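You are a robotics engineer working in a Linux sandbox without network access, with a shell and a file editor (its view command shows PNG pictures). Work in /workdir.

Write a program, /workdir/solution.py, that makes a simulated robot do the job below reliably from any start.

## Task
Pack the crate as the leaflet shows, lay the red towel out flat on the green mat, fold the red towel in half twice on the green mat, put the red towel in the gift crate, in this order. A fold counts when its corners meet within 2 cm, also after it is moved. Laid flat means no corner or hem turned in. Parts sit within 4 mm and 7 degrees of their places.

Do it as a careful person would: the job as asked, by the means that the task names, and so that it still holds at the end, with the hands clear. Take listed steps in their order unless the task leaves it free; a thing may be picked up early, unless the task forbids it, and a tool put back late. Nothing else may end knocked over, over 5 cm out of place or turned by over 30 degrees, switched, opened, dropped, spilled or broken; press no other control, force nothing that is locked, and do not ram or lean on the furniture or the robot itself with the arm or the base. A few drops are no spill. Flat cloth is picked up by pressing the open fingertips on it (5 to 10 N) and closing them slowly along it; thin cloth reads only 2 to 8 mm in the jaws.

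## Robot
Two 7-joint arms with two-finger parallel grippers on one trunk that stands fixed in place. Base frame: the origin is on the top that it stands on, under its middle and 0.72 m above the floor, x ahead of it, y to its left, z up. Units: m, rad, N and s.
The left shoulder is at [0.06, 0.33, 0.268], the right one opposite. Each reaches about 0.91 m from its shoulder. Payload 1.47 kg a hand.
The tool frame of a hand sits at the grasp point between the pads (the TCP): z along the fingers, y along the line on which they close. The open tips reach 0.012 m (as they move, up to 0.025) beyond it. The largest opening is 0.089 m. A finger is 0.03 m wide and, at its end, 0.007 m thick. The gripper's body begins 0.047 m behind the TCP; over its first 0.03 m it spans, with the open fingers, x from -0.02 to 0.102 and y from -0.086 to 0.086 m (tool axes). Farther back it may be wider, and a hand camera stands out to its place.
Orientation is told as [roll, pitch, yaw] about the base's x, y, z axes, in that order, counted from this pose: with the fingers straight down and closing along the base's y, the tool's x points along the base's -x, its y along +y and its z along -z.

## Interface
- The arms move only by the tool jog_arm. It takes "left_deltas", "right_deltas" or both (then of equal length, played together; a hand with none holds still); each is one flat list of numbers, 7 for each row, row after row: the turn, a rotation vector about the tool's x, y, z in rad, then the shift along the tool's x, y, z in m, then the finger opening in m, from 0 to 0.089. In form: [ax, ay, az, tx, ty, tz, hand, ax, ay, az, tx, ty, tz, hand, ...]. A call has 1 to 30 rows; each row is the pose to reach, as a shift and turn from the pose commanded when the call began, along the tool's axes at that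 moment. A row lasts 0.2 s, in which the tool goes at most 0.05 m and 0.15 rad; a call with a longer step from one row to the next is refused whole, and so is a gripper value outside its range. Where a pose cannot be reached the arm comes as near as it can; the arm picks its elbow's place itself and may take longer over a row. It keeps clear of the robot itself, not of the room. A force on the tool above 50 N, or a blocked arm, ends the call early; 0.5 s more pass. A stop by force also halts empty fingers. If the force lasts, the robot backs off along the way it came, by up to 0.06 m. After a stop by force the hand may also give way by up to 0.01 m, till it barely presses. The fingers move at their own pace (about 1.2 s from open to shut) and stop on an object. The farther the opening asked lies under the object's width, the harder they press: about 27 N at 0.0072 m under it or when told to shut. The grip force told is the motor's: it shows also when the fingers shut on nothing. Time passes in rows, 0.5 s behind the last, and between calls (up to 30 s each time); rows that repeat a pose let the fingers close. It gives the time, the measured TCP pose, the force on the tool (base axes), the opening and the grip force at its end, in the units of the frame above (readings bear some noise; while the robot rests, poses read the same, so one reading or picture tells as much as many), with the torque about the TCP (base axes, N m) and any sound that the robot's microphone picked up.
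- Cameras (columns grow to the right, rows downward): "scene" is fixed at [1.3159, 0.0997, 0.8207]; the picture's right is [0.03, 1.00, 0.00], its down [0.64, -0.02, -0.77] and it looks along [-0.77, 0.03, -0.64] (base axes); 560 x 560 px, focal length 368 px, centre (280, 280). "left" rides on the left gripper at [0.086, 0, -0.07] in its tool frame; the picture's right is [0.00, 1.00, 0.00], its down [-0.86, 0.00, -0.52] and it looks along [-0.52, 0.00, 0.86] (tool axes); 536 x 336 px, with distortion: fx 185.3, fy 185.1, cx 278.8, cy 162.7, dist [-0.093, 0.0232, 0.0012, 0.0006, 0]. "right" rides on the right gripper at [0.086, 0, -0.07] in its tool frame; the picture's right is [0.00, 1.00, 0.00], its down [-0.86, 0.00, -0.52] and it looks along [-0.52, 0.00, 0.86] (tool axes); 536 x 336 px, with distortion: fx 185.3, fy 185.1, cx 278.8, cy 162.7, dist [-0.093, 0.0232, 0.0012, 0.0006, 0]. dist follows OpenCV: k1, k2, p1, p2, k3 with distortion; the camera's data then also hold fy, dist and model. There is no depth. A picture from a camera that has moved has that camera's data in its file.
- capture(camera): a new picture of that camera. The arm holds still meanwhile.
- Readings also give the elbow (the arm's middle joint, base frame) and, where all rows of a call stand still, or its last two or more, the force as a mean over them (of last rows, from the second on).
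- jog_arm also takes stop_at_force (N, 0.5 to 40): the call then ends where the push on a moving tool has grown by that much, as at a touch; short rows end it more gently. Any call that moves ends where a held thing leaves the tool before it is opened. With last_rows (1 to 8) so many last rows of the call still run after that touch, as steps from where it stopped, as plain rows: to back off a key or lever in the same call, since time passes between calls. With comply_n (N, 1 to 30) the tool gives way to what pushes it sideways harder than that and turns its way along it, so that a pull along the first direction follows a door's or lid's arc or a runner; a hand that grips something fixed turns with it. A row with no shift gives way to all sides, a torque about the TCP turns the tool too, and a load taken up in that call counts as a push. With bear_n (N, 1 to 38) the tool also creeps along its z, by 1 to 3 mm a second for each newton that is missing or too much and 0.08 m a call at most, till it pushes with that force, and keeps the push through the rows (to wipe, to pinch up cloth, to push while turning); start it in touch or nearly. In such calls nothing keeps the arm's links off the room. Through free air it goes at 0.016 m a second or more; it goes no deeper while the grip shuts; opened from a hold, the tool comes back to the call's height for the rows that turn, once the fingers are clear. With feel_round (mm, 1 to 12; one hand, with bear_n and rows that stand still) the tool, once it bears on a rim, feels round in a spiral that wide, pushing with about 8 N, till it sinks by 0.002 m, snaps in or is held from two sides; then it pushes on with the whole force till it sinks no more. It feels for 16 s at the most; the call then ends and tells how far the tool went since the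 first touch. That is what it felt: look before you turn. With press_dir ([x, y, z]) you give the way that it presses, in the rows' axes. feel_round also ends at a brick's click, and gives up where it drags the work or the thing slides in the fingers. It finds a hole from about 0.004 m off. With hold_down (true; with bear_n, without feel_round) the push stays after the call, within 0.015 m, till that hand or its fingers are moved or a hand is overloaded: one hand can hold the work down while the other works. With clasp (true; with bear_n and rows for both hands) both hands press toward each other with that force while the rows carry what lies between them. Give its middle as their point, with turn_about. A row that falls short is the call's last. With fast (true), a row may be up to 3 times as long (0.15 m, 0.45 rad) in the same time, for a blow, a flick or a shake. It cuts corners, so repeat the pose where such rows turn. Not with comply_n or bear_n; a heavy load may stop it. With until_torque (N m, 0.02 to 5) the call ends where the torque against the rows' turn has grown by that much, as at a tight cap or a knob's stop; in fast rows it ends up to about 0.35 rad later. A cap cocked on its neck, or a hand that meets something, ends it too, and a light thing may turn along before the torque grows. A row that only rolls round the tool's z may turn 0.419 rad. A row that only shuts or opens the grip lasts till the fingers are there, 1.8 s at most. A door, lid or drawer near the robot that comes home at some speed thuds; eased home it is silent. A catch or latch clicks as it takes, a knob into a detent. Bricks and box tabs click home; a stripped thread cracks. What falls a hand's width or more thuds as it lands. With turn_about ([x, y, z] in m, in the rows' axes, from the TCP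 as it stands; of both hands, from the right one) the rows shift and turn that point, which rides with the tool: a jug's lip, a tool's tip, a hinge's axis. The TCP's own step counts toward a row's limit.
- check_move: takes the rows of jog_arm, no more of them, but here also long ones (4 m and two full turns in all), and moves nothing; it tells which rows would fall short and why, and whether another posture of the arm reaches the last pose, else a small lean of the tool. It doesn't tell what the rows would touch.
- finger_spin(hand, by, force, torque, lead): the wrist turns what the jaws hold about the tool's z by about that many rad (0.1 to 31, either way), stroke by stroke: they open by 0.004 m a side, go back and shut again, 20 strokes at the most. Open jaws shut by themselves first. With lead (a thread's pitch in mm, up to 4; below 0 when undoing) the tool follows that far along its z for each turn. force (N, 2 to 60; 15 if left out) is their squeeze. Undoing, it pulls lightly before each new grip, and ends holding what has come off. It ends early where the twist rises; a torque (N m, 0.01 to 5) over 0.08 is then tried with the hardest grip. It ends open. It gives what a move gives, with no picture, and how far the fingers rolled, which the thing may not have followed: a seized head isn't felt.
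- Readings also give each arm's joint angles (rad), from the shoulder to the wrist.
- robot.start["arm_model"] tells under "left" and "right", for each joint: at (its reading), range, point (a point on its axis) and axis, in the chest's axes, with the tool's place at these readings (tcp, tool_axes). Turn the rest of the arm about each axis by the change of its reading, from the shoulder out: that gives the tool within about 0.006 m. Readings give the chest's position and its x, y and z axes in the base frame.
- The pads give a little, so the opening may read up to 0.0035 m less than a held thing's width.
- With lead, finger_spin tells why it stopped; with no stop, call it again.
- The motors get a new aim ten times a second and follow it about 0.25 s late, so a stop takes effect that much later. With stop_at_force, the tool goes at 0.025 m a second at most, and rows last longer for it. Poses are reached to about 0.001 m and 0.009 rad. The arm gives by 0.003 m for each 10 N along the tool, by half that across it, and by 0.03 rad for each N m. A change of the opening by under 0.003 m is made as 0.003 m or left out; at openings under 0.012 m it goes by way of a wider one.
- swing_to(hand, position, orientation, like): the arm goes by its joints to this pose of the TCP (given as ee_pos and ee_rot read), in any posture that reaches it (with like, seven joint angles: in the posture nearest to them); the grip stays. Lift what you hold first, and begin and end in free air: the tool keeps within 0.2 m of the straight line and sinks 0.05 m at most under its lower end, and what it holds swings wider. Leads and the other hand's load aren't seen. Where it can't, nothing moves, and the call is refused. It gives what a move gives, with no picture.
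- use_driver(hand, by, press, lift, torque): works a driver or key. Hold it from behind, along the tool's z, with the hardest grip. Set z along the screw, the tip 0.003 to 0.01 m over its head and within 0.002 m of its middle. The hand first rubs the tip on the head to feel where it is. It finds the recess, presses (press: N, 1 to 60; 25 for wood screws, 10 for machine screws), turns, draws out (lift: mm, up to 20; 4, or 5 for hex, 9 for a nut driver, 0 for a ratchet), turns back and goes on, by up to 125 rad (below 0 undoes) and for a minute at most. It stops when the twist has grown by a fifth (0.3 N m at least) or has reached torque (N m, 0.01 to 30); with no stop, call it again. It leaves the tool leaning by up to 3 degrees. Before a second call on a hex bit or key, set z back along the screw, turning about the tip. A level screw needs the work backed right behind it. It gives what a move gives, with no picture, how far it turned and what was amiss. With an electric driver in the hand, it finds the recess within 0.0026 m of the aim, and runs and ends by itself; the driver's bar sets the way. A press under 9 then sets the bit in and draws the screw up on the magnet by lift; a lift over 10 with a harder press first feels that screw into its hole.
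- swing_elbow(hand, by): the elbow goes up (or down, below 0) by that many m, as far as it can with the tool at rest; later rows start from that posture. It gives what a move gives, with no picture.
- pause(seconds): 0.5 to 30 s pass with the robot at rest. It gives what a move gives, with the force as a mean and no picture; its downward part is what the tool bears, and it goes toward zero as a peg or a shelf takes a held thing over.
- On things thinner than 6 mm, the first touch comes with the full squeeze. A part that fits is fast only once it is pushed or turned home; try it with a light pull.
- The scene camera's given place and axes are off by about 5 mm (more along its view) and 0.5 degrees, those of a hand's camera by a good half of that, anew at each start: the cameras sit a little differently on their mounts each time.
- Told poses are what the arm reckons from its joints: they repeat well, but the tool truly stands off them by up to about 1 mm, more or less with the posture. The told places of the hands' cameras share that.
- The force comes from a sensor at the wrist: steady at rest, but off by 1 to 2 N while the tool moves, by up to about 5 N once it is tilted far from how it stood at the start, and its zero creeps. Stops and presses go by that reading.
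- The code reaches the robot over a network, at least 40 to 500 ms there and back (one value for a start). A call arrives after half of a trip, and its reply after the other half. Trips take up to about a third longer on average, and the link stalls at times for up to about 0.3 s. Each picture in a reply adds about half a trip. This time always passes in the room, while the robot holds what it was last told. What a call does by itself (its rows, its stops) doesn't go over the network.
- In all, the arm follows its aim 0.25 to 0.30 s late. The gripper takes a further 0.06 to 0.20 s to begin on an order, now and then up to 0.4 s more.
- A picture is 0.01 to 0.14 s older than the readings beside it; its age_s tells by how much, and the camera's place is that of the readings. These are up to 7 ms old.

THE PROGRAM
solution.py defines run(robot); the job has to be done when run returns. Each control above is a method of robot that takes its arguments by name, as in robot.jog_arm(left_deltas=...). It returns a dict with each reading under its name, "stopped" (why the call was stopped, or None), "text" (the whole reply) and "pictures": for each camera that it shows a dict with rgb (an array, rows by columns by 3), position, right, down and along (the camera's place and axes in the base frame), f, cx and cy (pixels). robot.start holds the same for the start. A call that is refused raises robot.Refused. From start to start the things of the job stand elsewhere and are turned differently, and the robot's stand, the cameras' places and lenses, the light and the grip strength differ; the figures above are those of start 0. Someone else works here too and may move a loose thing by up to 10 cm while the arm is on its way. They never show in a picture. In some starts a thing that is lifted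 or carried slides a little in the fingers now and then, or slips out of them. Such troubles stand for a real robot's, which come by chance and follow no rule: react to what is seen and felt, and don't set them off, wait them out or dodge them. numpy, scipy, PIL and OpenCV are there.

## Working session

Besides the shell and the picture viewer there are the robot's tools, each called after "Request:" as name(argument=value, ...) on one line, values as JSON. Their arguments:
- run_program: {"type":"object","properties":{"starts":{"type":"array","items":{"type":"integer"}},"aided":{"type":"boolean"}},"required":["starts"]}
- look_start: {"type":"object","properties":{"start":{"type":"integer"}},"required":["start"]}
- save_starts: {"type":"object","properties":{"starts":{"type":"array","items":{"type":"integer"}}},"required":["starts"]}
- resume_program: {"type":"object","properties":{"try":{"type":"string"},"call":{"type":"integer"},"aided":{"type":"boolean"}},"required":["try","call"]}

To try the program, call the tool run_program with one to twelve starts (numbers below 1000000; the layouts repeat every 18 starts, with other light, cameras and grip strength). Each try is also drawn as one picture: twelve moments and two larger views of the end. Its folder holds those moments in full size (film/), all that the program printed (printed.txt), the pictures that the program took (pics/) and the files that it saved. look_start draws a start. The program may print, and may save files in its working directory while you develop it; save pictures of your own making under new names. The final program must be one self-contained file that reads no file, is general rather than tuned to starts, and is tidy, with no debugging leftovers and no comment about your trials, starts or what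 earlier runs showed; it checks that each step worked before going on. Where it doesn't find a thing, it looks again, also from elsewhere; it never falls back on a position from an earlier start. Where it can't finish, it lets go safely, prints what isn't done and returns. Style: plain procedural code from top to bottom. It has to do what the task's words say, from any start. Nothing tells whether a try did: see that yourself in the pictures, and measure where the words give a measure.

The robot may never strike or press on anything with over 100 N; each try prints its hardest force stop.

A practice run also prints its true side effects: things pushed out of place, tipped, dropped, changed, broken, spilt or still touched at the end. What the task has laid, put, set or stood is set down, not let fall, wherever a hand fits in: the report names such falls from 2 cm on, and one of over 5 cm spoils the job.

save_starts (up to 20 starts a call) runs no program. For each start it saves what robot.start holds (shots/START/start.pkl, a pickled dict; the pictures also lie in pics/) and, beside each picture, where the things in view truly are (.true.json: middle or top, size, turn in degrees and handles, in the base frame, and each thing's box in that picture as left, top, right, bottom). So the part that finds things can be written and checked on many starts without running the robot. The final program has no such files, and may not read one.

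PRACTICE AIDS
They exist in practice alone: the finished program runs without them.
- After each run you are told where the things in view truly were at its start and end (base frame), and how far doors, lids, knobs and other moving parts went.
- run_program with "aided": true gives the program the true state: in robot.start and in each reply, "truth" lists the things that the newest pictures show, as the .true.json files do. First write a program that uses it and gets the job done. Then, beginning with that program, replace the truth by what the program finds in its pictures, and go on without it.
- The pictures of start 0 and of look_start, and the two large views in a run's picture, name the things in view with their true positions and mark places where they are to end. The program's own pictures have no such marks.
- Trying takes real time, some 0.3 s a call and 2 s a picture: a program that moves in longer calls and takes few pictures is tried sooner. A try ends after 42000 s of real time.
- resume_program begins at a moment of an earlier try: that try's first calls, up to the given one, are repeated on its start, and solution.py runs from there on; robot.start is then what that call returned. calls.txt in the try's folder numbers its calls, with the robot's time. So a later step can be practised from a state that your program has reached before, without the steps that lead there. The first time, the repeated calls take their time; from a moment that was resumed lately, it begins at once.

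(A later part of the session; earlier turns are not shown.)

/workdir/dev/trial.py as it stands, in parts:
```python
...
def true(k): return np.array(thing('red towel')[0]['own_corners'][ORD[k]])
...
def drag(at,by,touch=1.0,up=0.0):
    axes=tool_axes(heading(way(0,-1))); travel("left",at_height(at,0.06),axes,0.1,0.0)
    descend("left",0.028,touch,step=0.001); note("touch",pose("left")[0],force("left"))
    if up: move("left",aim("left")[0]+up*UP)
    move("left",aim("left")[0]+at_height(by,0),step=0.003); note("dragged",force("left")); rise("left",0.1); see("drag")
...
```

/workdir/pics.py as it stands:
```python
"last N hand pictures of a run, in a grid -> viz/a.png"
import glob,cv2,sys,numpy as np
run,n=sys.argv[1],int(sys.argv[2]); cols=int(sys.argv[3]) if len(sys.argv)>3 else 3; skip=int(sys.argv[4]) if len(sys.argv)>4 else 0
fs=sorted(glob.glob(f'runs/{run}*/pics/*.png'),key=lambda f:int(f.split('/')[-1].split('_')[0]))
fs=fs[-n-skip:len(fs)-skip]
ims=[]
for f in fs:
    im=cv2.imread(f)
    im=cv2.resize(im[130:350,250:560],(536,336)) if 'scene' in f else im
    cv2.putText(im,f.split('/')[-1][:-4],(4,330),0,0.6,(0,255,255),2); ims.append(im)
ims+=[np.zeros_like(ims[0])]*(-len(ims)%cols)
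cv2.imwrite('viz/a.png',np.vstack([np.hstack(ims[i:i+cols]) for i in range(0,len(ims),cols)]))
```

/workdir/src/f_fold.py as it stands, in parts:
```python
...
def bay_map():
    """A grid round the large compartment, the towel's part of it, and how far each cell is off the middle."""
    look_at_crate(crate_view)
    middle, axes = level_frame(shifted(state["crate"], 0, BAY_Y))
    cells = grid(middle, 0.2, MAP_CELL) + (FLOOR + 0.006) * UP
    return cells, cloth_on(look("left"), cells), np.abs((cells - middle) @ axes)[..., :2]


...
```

View /workdir/viz/a.png

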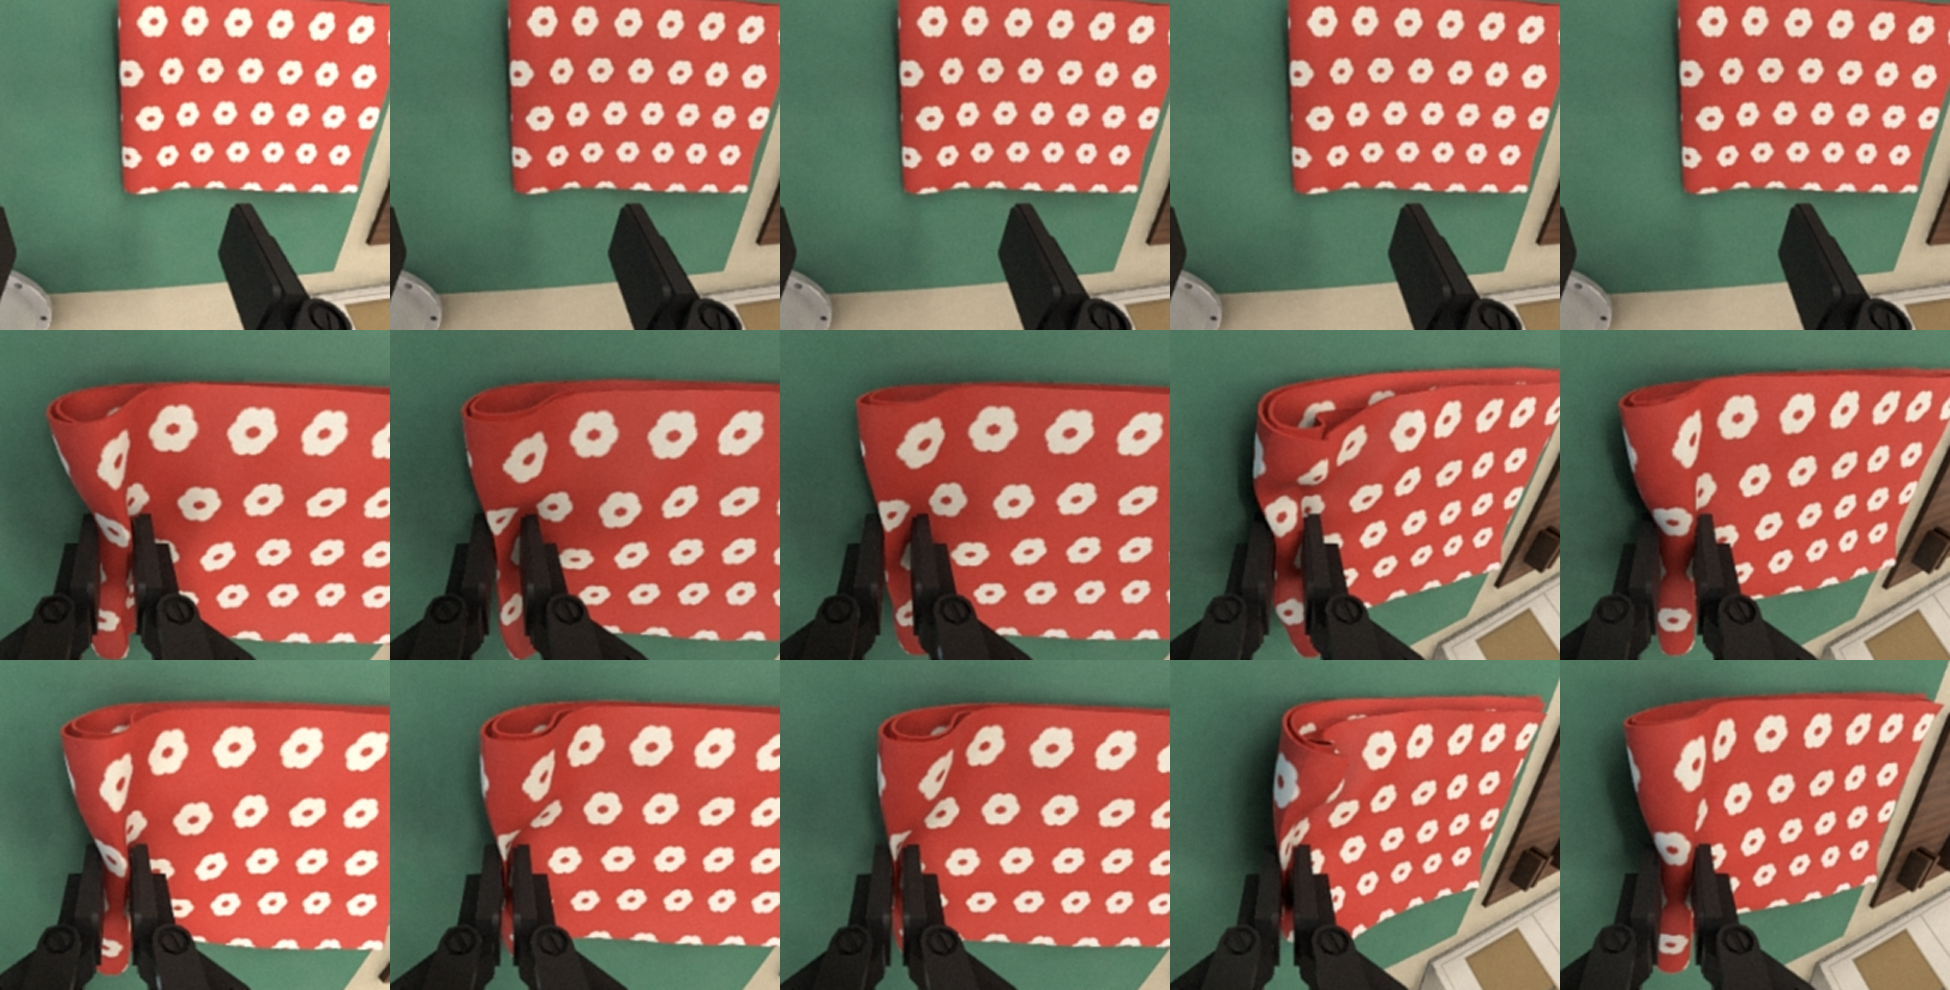

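```bash
cd /workdir; for d in runs/11[5-9]* runs/12[0-9]* runs/130*; do echo $d $(stat -c %y $d/log.txt | cut -c9-19) $(wc -l < $d/calls.txt) $(grep -c "^[0-9]" $d/log.txt) $(grep -m1 -o "t=[0-9.]*" $d/log.txt); done | grep 201; grep "^[0-9]" runs/136*/log.txt | cut -c1-30 | paste -s
```

```text
runs/115_start201 03 09:57:14 342 382 t=5.3
runs/116_start201 03 11:05:47 332 31 t=673.1
runs/117_start201 03 11:22:14 380 79 t=674.0
runs/118_start201 03 11:51:55 334 70 t=603.3
runs/119_start201 03 12:02:31 359 95 t=603.3
runs/120_start201 03 12:11:12 348 84 t=603.3
runs/121_start201 03 12:22:31 351 32 t=699.8
runs/122_start201 03 12:25:41 334 15 t=699.8
runs/123_start201 03 12:28:00 334 15 t=698.2
runs/124_start201 03 12:29:36 327 8 t=698.6
runs/125_start201 03 12:31:48 334 15 t=699.9
runs/126_start201 03 12:35:55 339 20 t=698.3
runs/127_start201 03 12:38:48 339 20 t=698.2
runs/128_start201 03 12:41:25 339 20 t=698.2
runs/129_start201 03 15:12:08 1521 1417 t=603.3
runs/130_start201 03 15:53:10 378 115 t=605.2
1 jog_a t=849.8 (1) l n=3 p=[0	2 jog_a t=851.9 (3) l n=6 p=[0	3 jog_a t=854.4 (6) l n=16 p=[	4 jog_a t=857.1 (9) l n=9 p=[0	5 capture {'camera': 'left'}	6 jog_a t=858.7 (8) l n=1 p=[0	7 jog_a t=860.8 (10) l n=1 p=[	8 jog_a t=861.9 (7) l n=1 p=[0	9 capture {'camera': 'left'}	10 jog_a t=864.1 (12) l n=4 p=	11 capture {'camera': 'left'}
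```

```bash
cd /workdir; cat > dev/queue.txt <<'EOF'
see("start"); drag(true(3)+way(0.055,-0.05),true(1)-true(3)); drag(true(3)+way(0.055,-0.05),true(1)-true(3)); bay_map()
EOF
```

```text
(no output)
```

Request:
resume_program(try="134_start1020", call=399, aided=true)

```text
start 1020: the program ran to its end; ended at 921 s after 15 calls; force stops 0; side effects: none; picture: runs/139_start1020/film.png
truly, at the start (base frame, m): long divider middle [0.544, 0.057, 0.031], turned -135.0 degrees; short divider middle [0.47, 0.067, 0.031], turned -135.0 degrees; short divider middle [0.428, 0.11, 0.031], turned -135.0 degrees; greeting board middle [0.527, 0.166, 0.049], turned 135.0 degrees; tea tin middle [0.547, -0.038, 0.035], turned 168.0 degrees; candle tin middle [0.695, 0.024, 0.031], turned 128.0 degrees; cocoa tin middle [0.612, 0.247, 0.033], turned -96.0 degrees; red towel middle [0.29, 0.319, 0.024], its own corners [[0.32, 0.336, 0.004], [0.21, 0.337, 0.004], [0.337, 0.259, 0.027], [0.419, 0.233, 0.004]], 23% lying open; green mat top [0.29, 0.368, 0.003], turned 135.0 degrees; gift crate top [0.064, 0.686, 0.005], turned 135.0 degrees; gift crate leaflet middle [0.379, -0.135, 0.133], turned 139.0 degrees
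truly, at the end (base frame, m): long divider middle [-0.004, 0.617, 0.03], turned -45.0 degrees; short divider middle [-0.001, 0.565, 0.03], turned -136.0 degrees; short divider middle [-0.056, 0.621, 0.03], turned -135.0 degrees; greeting board middle [-0.066, 0.556, 0.065], turned -45.0 degrees; tea tin middle [0.023, 0.534, 0.04], turned -18.0 degrees; candle tin middle [-0.032, 0.589, 0.036], turned -72.0 degrees; cocoa tin middle [-0.088, 0.646, 0.038], turned 52.0 degrees; red towel middle [0.06, 0.672, 0.009], its own corners [[0.163, 0.637, 0.017], [0.167, 0.634, 0.006], [0.164, 0.632, 0.01], [0.16, 0.622, 0.009]], 26% lying open; green mat top [0.29, 0.368, 0.003], turned 135.0 degrees; gift crate top [0.064, 0.686, 0.005], turned 135.0 degrees; gift crate middle [0.032, 0.654, 0.021], turned 135.0 degrees; gift crate leaflet middle [0.379, -0.135, 0.133], turned 139.0 degrees; oblong stamp middle [-0.346, 0.431, 0.016], turned 25.0 degrees
```

```bash
cd /workdir; grep -h "^#" runs/139*/log.txt | cut -c1-200; python pics.py 139 4 2
```

```text
# variant see("start"); drag(true(3)+way(0.055,-0.05),true(1)-true(3)); drag(true(3)+way(0.055,-0.05),true(1)-true(3)); bay_map()
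# SEE start ('(284,114,3) (0,-4,7) (-3,-11,7) (23,21,7)', 41, 0.024) 0.0355 0.0
# touch [0.0951 0.6864 0.0348] [0.2 0.5 1. ]
# dragged [0.  0.5 0.5]
# SEE drag ('(276,102,3) (1,-4,7) (-4,-14,6) (8,4,12)', 23, 0.027) 0.0 23.0
# touch [0.0897 0.6499 0.0332] [-0.1  0.   1.6]
# dragged [0.  0.9 0.9]
# SEE drag ('(274,100,3) (1,-4,7) (-4,-13,6) (5,-1,14)', 17, 0.027) 0.0 22.9
# crate [  35.4721  657.3872 5495.6431] 0.9
```

View /workdir/viz/a.png

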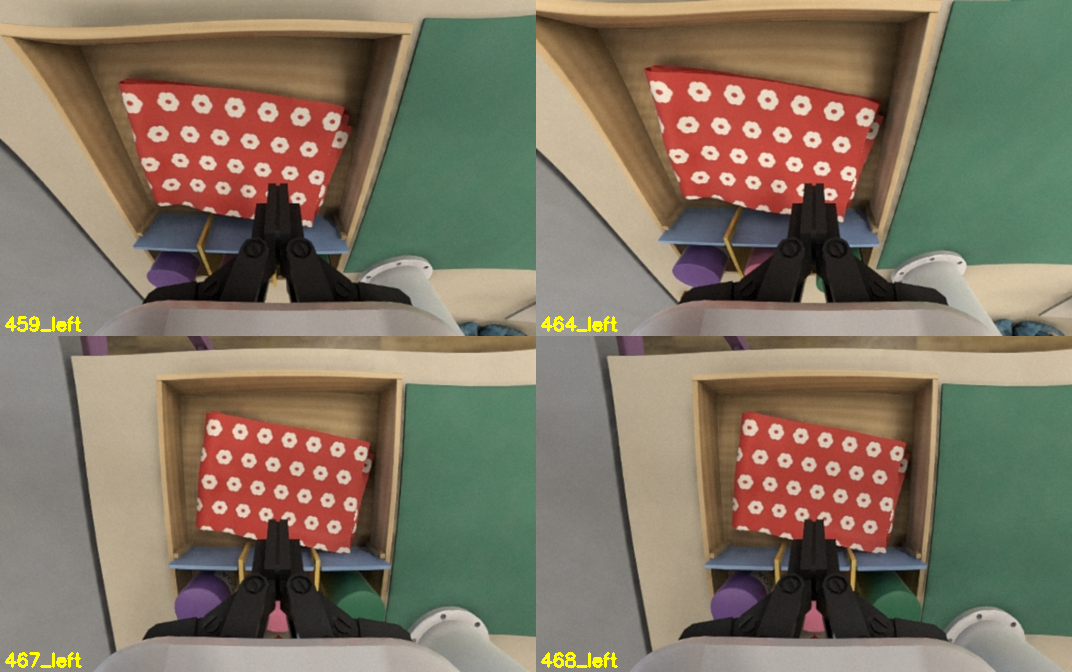

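```bash
cd /workdir; f(){ grep -B6 "^# gathered.* 0.0 " runs/$1/log.txt | sed -E "s/ r=\[[^]]*\]//; s/ T=.* w=/ w=/; s/ q=\[[^]]*\]//; s/'press_dir.*\}//" | cut -c1-150 | head -$2; }; f 131_start1010 15; f 133_start1010 15; f 133_start1021 7; echo; sed -n '/^# PACKED/,$p' runs/133_start1015/log.txt | grep -m2 -B7 "^# TROUBLE" | cut -c1-330
```

```text
352 jog_a t=725.9 (9) l n=8 p=[0.3334, 0.3573, 0.0323] F=[-1.9, 1.3, 7.6] w=0.0122 g=1.1 {'bear_n': 6.5,  
353 jog_a t=726.8 (3) l n=1 p=[0.3325, 0.3564, 0.0354] F=[-0.5, 0.3, -0.2] w=0.0115 g=0.0  
354 jog_a t=732.4 (17) l n=1 p=[0.3326, 0.3564, 0.0355] F=[-0.5, 0.3, -0.1] w=0.0013 g=0.7  
355 jog_a t=733.7 (5) l n=1 p=[0.3327, 0.3564, 0.0355] F=[-0.4, 0.2, -0.2] w=0.0064 g=0.0  
356 jog_a t=734.8 (4) l n=1 p=[0.3326, 0.3564, 0.0355] F=[-0.5, 0.4, -0.1] w=0.0 g=18.7  
357 jog_a t=735.8 (3) l n=1 p=[0.3325, 0.3563, 0.0456] F=[-0.5, 0.3, -0.2] w=0.0 g=18.5  
# gathered left (-30,22,0) 0.0 18.5
--
366 jog_a t=748.1 (2) l n=7 p=[0.3289, 0.3605, 0.0406] F=[-0.6, 0.1, -0.1] w=0.0294 g=0.1 {'stop_at_force': 3.0} 
367 jog_a t=750.5 (8) l n=16 p=[0.3298, 0.3606, 0.032] F=[-1.1, 0.1, 1.8] w=0.0301 g=0.1 {'stop_at_force': 3.0} ["stopped in row 9 (left hand): the fo
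368 jog_a t=753.3 (16) l n=8 p=[0.3357, 0.3548, 0.0322] F=[-2.5, 2.8, 6.6] w=0.0045 g=0.2 {'bear_n': 6.5,  
369 jog_a t=754.4 (6) l n=1 p=[0.335, 0.3542, 0.0358] F=[-0.7, 0.5, -0.2] w=0.0128 g=0.0  ['stopped in row 1 (left hand): the held thing left the tool
370 jog_a t=755.7 (4) l n=1 p=[0.3351, 0.3542, 0.0358] F=[-0.6, 0.4, -0.3] w=0.0 g=20.8  
371 jog_a t=756.6 (3) l n=1 p=[0.3351, 0.354, 0.0461] F=[-0.6, 0.2, -0.2] w=0.0 g=20.7  
# gathered left (-34,22,0) 0.0 20.7
261 jog_a t=557.6 (5) r n=7 p=[0.3327, 0.1751, 0.039] F=[0.6, -0.5, -0.1] w=0.0403 g=0.1 {'stop_at_force': 3.0} 
262 jog_a t=560.2 (7) r n=16 p=[0.333, 0.175, 0.0294] F=[0.3, -0.6, 1.3] w=0.0403 g=0.0 {'stop_at_force': 3.0} ["stopped in row 10 (right hand): the f
263 jog_a t=563.7 (9) r n=9 p=[0.3317, 0.176, 0.0302] F=[-2.1, -0.6, 6.6] w=0.0122 g=1.5 {'bear_n': 6.5,  
264 jog_a t=564.7 (3) r n=1 p=[0.3326, 0.1735, 0.0332] F=[0.3, -0.2, -0.1] w=0.0115 g=0.1  
265 jog_a t=566.0 (3) r n=1 p=[0.3326, 0.1737, 0.0333] F=[0.3, -0.3, 0.0] w=0.0 g=21.4  
266 jog_a t=566.9 (2) r n=1 p=[0.3331, 0.1738, 0.0439] F=[0.7, -0.3, -0.3] w=0.0 g=21.2  
# gathered right (-168,-107,2) 0.0 21.2
--
268 jog_a t=570.5 (6) r n=6 p=[0.3339, 0.173, 0.0357] F=[0.8, -0.4, 0.1] w=0.0515 g=0.1 {'stop_at_force': 3.0} 
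269 jog_a t=572.9 (6) r n=16 p=[0.3339, 0.1732, 0.0284] F=[0.7, -0.5, 1.0] w=0.0515 g=0.1 {'stop_at_force': 3.0} ["stopped in row 9 (right hand): the 
270 jog_a t=577.4 (12) r n=11 p=[0.3315, 0.1755, 0.0304] F=[-2.4, -1.2, 7.0] w=0.0122 g=0.7 {'bear_n': 6.5,  
271 jog_a t=578.5 (3) r n=1 p=[0.3324, 0.173, 0.0323] F=[0.6, -0.2, -0.1] w=0.0115 g=0.0  
272 jog_a t=579.6 (3) r n=1 p=[0.3326, 0.1735, 0.0334] F=[0.5, -0.3, 0.0] w=0.0 g=21.2  
273 jog_a t=580.5 (2) r n=1 p=[0.3323, 0.1731, 0.0431] F=[0.4, -0.6, -0.1] w=0.0 g=20.8  
# gathered right (-168,-107,2) 0.0 20.8
289 jog_a t=586.2 (8) r n=12 p=[0.3756, 0.2521, 0.0303] F=[-0.8, -0.4, 0.6] w=0.0747 g=0.1 {'stop_at_force': 3.0} 
290 jog_a t=588.9 (6) r n=16 p=[0.3764, 0.2531, 0.0204] F=[-0.9, -0.7, 1.4] w=0.0747 g=0.4 {'stop_at_force': 3.0} ["stopped in row 11 (right hand): th
291 jog_a t=594.1 (15) r n=15 p=[0.3768, 0.2524, 0.0282] F=[-1.6, -1.9, 5.5] w=0.0112 g=2.0 {'bear_n': 6.5,  
292 jog_a t=595.0 (2) r n=1 p=[0.3764, 0.2517, 0.0318] F=[-0.7, -0.4, 0.4] w=0.0136 g=0.0  ['stopped in row 1 (right hand): the held thing left the to
293 jog_a t=596.5 (3) r n=1 p=[0.3765, 0.2518, 0.0319] F=[-0.9, -0.4, 0.4] w=0.0 g=23.0  
294 jog_a t=597.3 (2) r n=1 p=[0.3762, 0.2513, 0.0417] F=[-0.9, -0.3, 0.1] w=0.0 g=22.8  
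# gathered right (-143,-20,2) 0.0 22.8

525 jog_a t=1076.9 (3) l n=1 p=[0.6167, -0.0145, 0.031] r=[-0.002, 0.0, -2.517] F=[0.9, 0.7, 0.0] T=[-0.11, 0.12, 0.0] w=0.012 g=0.4 q=[0.71, 0.88, -0.23, 1.33, 0.22, 0.95, 1.06]  
526 jog_a t=1082.5 (16) l n=1 p=[0.6172, -0.0144, 0.0313] r=[0.002, 0.0, -2.517] F=[0.9, 0.9, 0.1] T=[-0.14, 0.12, 0.01] w=0.0048 g=7.7 q=[0.71, 0.88, -0.23, 1.34, 0.22, 0.95, 1.06]  
527 jog_a t=1083.5 (3) l n=1 p=[0.6171, -0.0144, 0.0313] r=[0.002, 0.0, -2.517] F=[0.8, 0.8, 0.2] T=[-0.13, 0.12, 0.01] w=0.0096 g=0.3 q=[0.71, 0.88, -0.23, 1.34, 0.22, 0.95, 1.06]  
528 jog_a t=1084.7 (4) l n=1 p=[0.6172, -0.0142, 0.0312] r=[0.002, 0.0, -2.515] F=[0.9, 0.9, 0.2] T=[-0.13, 0.12, 0.03] w=0.004 g=27.4 q=[0.71, 0.88, -0.23, 1.34, 0.22, 0.95, 1.06]  
529 jog_a t=1085.5 (2) l n=1 p=[0.6164, -0.0138, 0.0411] r=[0.002, 0.0, -2.515] F=[1.1, 0.5, 0.1] T=[-0.09, 0.16, 0.03] w=0.004 g=27.7 q=[0.72, 0.86, -0.23, 1.34, 0.21, 0.96, 1.07]  
# gathered left (-71,-48,2) 0.004 27.7
530 jog_a t=1089.5 (14) l n=30 p=[0.4806, 0.0672, 0.5607] r=[0.261, -0.061, -2.897] F=[0.9, 0.8, -0.1] T=[-0.1, 0.17, 0.01] w=0.004 g=27.9 q=[0.47, 0.48, -0.19, 0.37, 0.42, 2.17, 0.82]  ['left hand out of reach, approached as far as the arm can: row 17 (row 17: the arm is stretched; short by 0.011 m and 0.052 rad)']
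# TROUBLE the left arm does not reach that far ('(-8,-117,389) (47,-148,256) (-44,-141,412) (-20,-180,506)', 0.12, 0.572)
--
546 jog_a t=1116.9 (6) l n=16 p=[0.6994, 0.0957, 0.0235] r=[-0.005, 0.002, -3.042] F=[1.1, 1.1, 1.3] T=[-0.09, 0.13, 0.0] w=0.0752 g=0.7 q=[0.48, 1.0, -0.21, 1.14, 0.2, 1.03, 0.36] {'stop_at_force': 3.0} ["stopped in row 9 (left hand): the force on the tool changed by as much as was asked; the commanded pose now lies on the row'
547 jog_a t=1122.1 (18) l n=15 p=[0.7003, 0.0965, 0.0306] r=[-0.002, 0.011, -3.03] F=[2.5, 3.2, 5.5] T=[-0.02, 0.05, 0.0] w=0.0136 g=4.5 q=[0.48, 0.98, -0.22, 1.15, 0.2, 1.02, 0.37] {'bear_n': 6.5, 'press_dir': [np.float64(-1.1102230246251565e-15), np.float64(2.070847293495879e-31), np.float64(1.0)]} 
548 jog_a t=1122.9 (3) l n=1 p=[0.6981, 0.0943, 0.0326] r=[0.0, 0.002, -3.033] F=[1.0, 1.0, 0.6] T=[-0.11, 0.14, 0.01] w=0.0124 g=1.0 q=[0.48, 0.98, -0.21, 1.15, 0.2, 1.03, 0.37]  
549 jog_a t=1124.5 (7) l n=1 p=[0.6987, 0.0947, 0.0329] r=[0.002, 0.003, -3.033] F=[1.0, 0.1, 0.6] T=[-0.09, 0.14, 0.01] w=0.004 g=27.8 q=[0.48, 0.98, -0.21, 1.15, 0.2, 1.03, 0.36]  
550 jog_a t=1125.3 (3) l n=1 p=[0.6985, 0.095, 0.0418] r=[0.0, 0.002, -3.033] F=[1.0, 0.3, 0.1] T=[-0.06, 0.1, 0.01] w=0.004 g=27.8 q=[0.48, 0.96, -0.21, 1.15, 0.2, 1.05, 0.37]  
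# gathered left (38,33,2) 0.004 27.8
551 jog_a t=1129.0 (15) l n=30 p=[0.5324, 0.1486, 0.5293] r=[0.133, 0.033, 3.112] F=[1.0, 0.8, -0.5] T=[-0.1, 0.15, 0.02] w=0.004 g=27.6 q=[0.34, 0.55, -0.18, 0.33, 0.28, 2.2, 0.32]  ['left hand out of reach, approached as far as the arm can: row 15 (row 15: the arm is stretched; short by 0.014 m and 0.052 rad)']
# TROUBLE the left arm does not reach that far ('(44,-60,512) (73,-133,449) (21,-79,252) (122,-89,257)', 0.08, 0.537)
```

```bash
cd /workdir; grep -m1 -B22 "^# TROUBLE the tea tin lies" runs/133_start1013/log.txt | cut -c1-260; grep -m1 -B3 "^# TROUBLE" runs/133_start1013/log.txt | cut -c1-260; grep -m1 -B8 "^# TROUBLE the right arm" runs/133_start1017/log.txt | cut -c1-300
```

```text
139 check_move right hand would fall short: row 6, 7, 8, 9, 10 (row 6: the arm would meet the other arm; short by 0.098 m and 0.175 rad; another posture of the arm reaches the last pose)
140 check_move every row is in reach
141 check_move every row is in reach
142 check_move right hand would fall short: row 5, 6, 7, 8, 9, 10 (row 5: the arm would meet the other arm; short by 0.007 m and 0.017 rad; another posture of the arm reaches the last pose)
143 check_move every row is in reach
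144 check_move every row is in reach
145 check_move right hand would fall short: row 5, 6, 7, 8, 9, 10 (row 5: the arm would meet the other arm; short by 0.007 m and 0.017 rad; another posture of the arm reaches the last pose)
146 check_move every row is in reach
147 check_move every row is in reach
148 check_move right hand would fall short: row 6, 7, 8, 9, 10 (row 6: the arm would meet the other arm; short by 0.098 m and 0.175 rad; another posture of the arm reaches the last pose)
149 check_move every row is in reach
150 check_move every row is in reach
151 check_move right hand would fall short: row 6, 7, 8, 9, 10 (row 6: the arm would meet the other arm; short by 0.092 m and 0.192 rad; another posture of the arm reaches the last pose)
152 check_move every row is in reach
153 check_move every row is in reach
154 check_move right hand would fall short: row 6, 7, 8, 9, 10 (row 6: the arm would meet the other arm; short by 0.092 m and 0.192 rad; another posture of the arm reaches the last pose)
155 check_move every row is in reach
156 check_move every row is in reach
157 check_move right hand would fall short: row 5, 6, 7, 8, 9, 10 (row 5: the arm would meet the other arm; short by 0.016 m and 0.017 rad; another posture of the arm reaches the last pose)
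158 check_move every row is in reach
159 check_move every row is in reach
160 check_move right hand would fall short: row 5, 6, 7, 8, 9, 10 (row 5: the arm would meet the other arm; short by 0.016 m and 0.017 rad; another posture of the arm reaches the last pose)
# TROUBLE the tea tin lies out of reach
123 jog_a t=246.5 (2) l n=1 p=[0.5881, -0.022, 0.0662] r=[0.0, -0.002, 2.564] F=[-0.1, -0.1, 0.3] T=[0.0, 0.0, 0.0] w=0.0528 g=22.3 q=[0.43, 0.75, 0.21, 1.45, -0.17, 0.96, 0.11]  
124 check_move every row is in reach
125 jog_a t=248.4 (2) l n=30 p=[0.58, -0.0143, 0.1909] r=[0.0, 0.002, 2.573] F=[0.0, 0.3, 0.5] T=[-0.04, -0.02, -0.01] w=0.0452 g=0.1 q=[0.42, 0.57, 0.23, 1.38, -0.13, 1.21, 0.09]  ['stopped in row 5 (left hand): the held thing left the tool; the commanded pos
# TROUBLE stopped in row 5 (left hand): the held thing left the tool; the commanded pose is now the measured one
73 jog_a t=138.9 (4) r n=14 p=[0.3472, 0.294, 0.1679] r=[-0.784, 0.0, 3.03] F=[0.3, 0.5, 0.2] T=[-0.1, 0.03, 0.02] w=0.0281 g=0.1 q=[0.7, 0.52, 0.52, 1.9, 0.63, 0.04, 0.56] {'stop_at_force': 5.0} 
# meeting [([0.346, 0.31, 0.152], -7.0, 46, 0.133)] [ 0.0008 -0.0008 -0.0014]
74 jog_a t=140.3 (2) r n=1 p=[0.3472, 0.2942, 0.1681] r=[-0.789, -0.002, 3.028] F=[0.6, 0.9, 0.3] T=[0.04, 0.09, -0.06] w=0.0039 g=21.1 q=[0.7, 0.53, 0.53, 1.9, 0.63, 0.04, 0.55]  
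75 jog_a t=141.3 (1) l n=1 p=[0.2648, 0.3328, 0.1651] r=[-0.787, -0.002, -0.115] F=[0.5, -0.2, 0.1] T=[0.04, 0.05, -0.04] w=0.0588 g=0.1 q=[-1.02, -0.48, 0.35, 2.74, 0.63, 1.56, 2.03]  
76 jog_a t=142.7 (2) l n=4 p=[0.2706, 0.3824, 0.2151] r=[-0.787, -0.004, -0.114] F=[0.4, -0.3, 0.2] T=[0.06, 0.03, -0.03] w=0.0588 g=0.1 q=[-1.08, -0.42, 0.26, 2.54, 0.52, 1.7, 2.04]  
77 jog_a t=148.0 (6) l n=22 p=[0.1779, 0.7745, 0.3403] r=[-0.003, 0.001, -1.833] F=[0.4, -0.1, -0.1] T=[0.02, 0.06, 0.0] w=0.0588 g=0.0 q=[-1.03, -0.07, -0.27, 1.79, -0.02, 1.41, 0.01]  
78 check_move every row is in reach
79 jog_a t=153.1 (7) r n=25 p=[0.2665, 0.201, 0.1896] r=[0.016, 0.019, -0.873] F=[0.1, 0.7, -0.1] T=[-0.11, 0.02, 0.0] w=0.0039 g=20.4 q=[0.75, 0.39, 0.52, 1.7, -0.21, 1.08, -0.94]  ['right hand out of reach, approached as far as the arm can: row 22 (row 22: the arm would meet the other arm; short b
# TROUBLE the right arm does not reach that far
```

```bash
cd /workdir; ls; wc -l src/*.py; cat src/f_fold.py src/g_run.py
```

```text
at.sh
bak
build.py
cmp.py
crop.py
dev
final.py
lg.py
mont.py
multi.py
pics
pics.py
pk.py
rc.py
runs
shots
show.py
solution.py
src
start0
tl.sh
tt.sh
tw.sh
two.py
two.sh
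v.png
v.sh
verbose.py
viz
  288 src/a_motion.py
  217 src/b_vision.py
  241 src/c_things.py
  626 src/d_pack.py
  583 src/e_towel.py
   96 src/f_fold.py
   51 src/g_run.py
 2102 total
# ---------------------------------------------------------------- folding it and putting it away

def fold_once(middle, axes, sides):
    """Lifts the towel by the middles of its short hems, so that the halves hang together, and trails them down."""
    for hand, side in zip(HANDS, (1, -1)):
        pinch(hand, middle + side * (sides[0] / 2 - 0.018) * axes[0], axes[0], 0.05)
    direction, forth = unit(way(1, 0.06)), unit(way(0.06, -1))
    half = norm(held_at("left") - held_at("right")) / 2 * direction
    for far, z, leans, step in (
            (0.12, 0.14, (-0.3, -0.45), 0.03), (0.17, 0.19, (-0.5, -0.65), 0.03), (0.175, 0.16, (-0.5, -0.65), 0.03),
            (0.11, 0.115, (-0.3, -0.5), 0.015), (0.035, 0.04, (0.2, -0.2), 0.02), (0.0, 0.036, (0.4, -0.1), 0.006)):
        centre = on_mat(-0.018, -0.035, z) - far * forth
        carry({hand: (place, reaching(hand, place, direction, lean * forth))
               for hand, place, lean in zip(HANDS, (centre + half, centre - half), leans)}, step)
        if z > 0.18:
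            state["now"] = state["robot"].pause(seconds=1.5)
    note("ONCE", corners())


def fold_again():
    """The left hand takes its end of the first fold round to the other end, which turns that half over."""
    left, right = (at_height(aim(hand)[0], 0) for hand in HANDS)
    centre, half = (left + right) / 2, (left - right) / 2
    let_go(["right"], 0.028)
    stand_by("right")
    park("right")
    for angle, z, lean in ((0.25, 0.075, 0.15), (0.6, 0.075, 0.0), (1.0, 0.07, 0.0), (1.4, 0.06, 0.2),
                           (1.8, 0.056, 0.4), (2.2, 0.056, 0.5), (2.6, 0.056, 0.5), (2.9, 0.056, 0.5),
                           (np.pi + 0.03, 0.056, 0.5)):
        place = centre + np.cos(angle) * half + 0.95 * np.sin(angle) * np.cross(half, UP) + z * UP
        facing = turn(-angle * UP) @ unit(half)
        axes = reaching("left", place, facing, lean * np.cross(UP, facing))
        carry({"left": (place, axes)}, 0.016 if angle < 2.7 else 0.008)
    let_go(["left"], 0.02)


def check_fold(cells, cloth, most=0.01):
    """The frame of the folded towel. Corners that do not meet make its outline too large."""
    frame = _, _, sides = frame_of(cells, cloth)
    excess = sides - TOWEL / 2
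    note("FOLD", mm(frame[0]), excess, round(cloth.sum() * MAP_CELL ** 2 / sides.prod(), 3), corner_gaps(cells, cloth), rel())
    if (excess > most).any() or excess.min() < -0.015:
        raise Trouble("the corners of the folded towel do not meet")
    return frame


def clamp_fold(depth):
    """Takes all four layers at the middle of the last fold: one finger pins them, the other closes on them."""
    middle, (out, far), sides = check_fold(*towel_map(-0.1)[:2])
    edge = middle + sides[0] / 2 * out
    travel("left", *viewpoint(at_height(edge, 0.2) + 0.05 * far, heading(-far), 0.1), 0.1, OPEN)
    cells = grid(edge, 0.1, MAP_CELL) + (MAT_TOP + 0.006) * UP
    band = (np.abs((cells - edge) @ np.c_[out, far]) < (0.016, 0.025)).all(-1)
    seen = edge + (cloth_on(look("left"), cells)[band].mean() - 0.5) * 0.032 * out
    note("edge", mm(edge), mm(seen))
    gather("left", seen - depth * out, far, 0.03, toward=-out)
    return opening("left") > 0.003


def crate_view():
    return viewpoint(at_height(shifted(state["crate"], 0, BAY_Y), 0.23), heading(way(0, -1)), 0.4)


def bay_map():
    """A grid round the large compartment, the towel's part of it, and how far each cell is off the middle."""
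    look_at_crate(crate_view)
    middle, axes = level_frame(shifted(state["crate"], 0, BAY_Y))
    cells = grid(middle, 0.2, MAP_CELL) + (FLOOR + 0.006) * UP
    return cells, cloth_on(look("left"), cells), np.abs((cells - middle) @ axes)[..., :2]


def stow():
    """Draws the folded towel by its last fold over the crate's wall into the large compartment."""
    look_at_crate(crate_view)
    if not clamp_fold(0.008):
        let_go(["left"], 0.03)
        if not clamp_fold(0.011):
            raise Trouble("the folded towel was not caught by all its layers")
    for x, z, lean, step in ((0.295, 0.06, 0.1, 0.02), (0.185, 0.095, 0.25, 0.02), (0.065, 0.095, 0.25, 0.015),
                             (-0.025, 0.08, 0.25, 0.012), (-0.072, 0.06, 0.1, 0.01), (-0.085, 0.046, 0.0, 0.008)):
        place, yaw = at_height(shifted(state["crate"], x, BAY_Y), z), state["crate"][2]
        carry({"left": (place, reaching("left", place, along(yaw + np.pi / 2), lean * along(yaw)))}, step)
    let_go(["left"], 0.036)
    cells, cloth, off = bay_map()
    if not cloth.any() or (off[cloth] > (0.122, 0.1)).any(1).mean() > 0.01:
        raise Trouble("the towel does not lie in the crate")
    check_fold(cells, cloth, (0.013, 0.018))     # from so near, the thick folds look wider


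def take_back():
    """Fetches a towel that lies badly in the crate back onto the mat."""
    cells, cloth, off = bay_map()
    inner = (cv2.erode(cloth.astype(np.uint8), disc(8)) > 0) & (off < (0.07, 0.06)).all(-1)
    if inner.any():
        gather("left", cells[inner][np.argmin(off[inner].sum(1))], along(state["crate"][2] + np.pi / 2), 0.05)
        put_down()
# ---------------------------------------------------------------- the job

ATTEMPTS = 4


def put_towel_away():
    state["hanging"] = on_mat(-0.15, 0.02)
    for attempt in range(ATTEMPTS):
        try:
            if attempt:
                put_down()
                take_back()
            cells, cloth, _ = lay_out()
            note("FLAT", corners())
            fold_once(*frame_of(cells, cloth))
            fold_again()
            stow()
            note("STOWED")
            return
        except (Trouble, state["robot"].Refused) as trouble:
            note("TROUBLE", trouble, corners())
            print("With the towel:", trouble)
    raise Trouble("the towel did not come to lie folded in the crate")


def withdraw():
    """Sets down what the hands still hold, opens them and takes them out of the way."""
    for hand in HANDS[::-1]:
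        try:
            if grip_force(hand) > 5:
                descend(hand, 0.04, 3.0)
                set_fingers(hand, min(opening(hand) + 0.025, OPEN))
            rise(hand, CARRY_HEIGHT)
            clear_away(hand)
        except (Trouble, state["robot"].Refused) as trouble:
            print(f"The {hand} hand stays where it is: {trouble}.")


def run(robot):
    state.update(robot=robot, now=robot.start, aim={}, asked=dict.fromkeys(HANDS, OPEN),
                 mount={hand: np.zeros(6) for hand in HANDS}, gains={hand: np.ones(3) for hand in HANDS},
                 places={}, feet={}, tried=[], chance=np.random.default_rng(0))
    undone = "packing the crate, and spreading, folding and packing the towel"
    try:
        pack_crate(survey(robot.start))
        note("PACKED")
        undone = "spreading, folding and packing the towel"
        put_towel_away()
    except (Trouble, robot.Refused) as trouble:
        print(f"Not done: {undone} ({trouble}).")
    withdraw()
```

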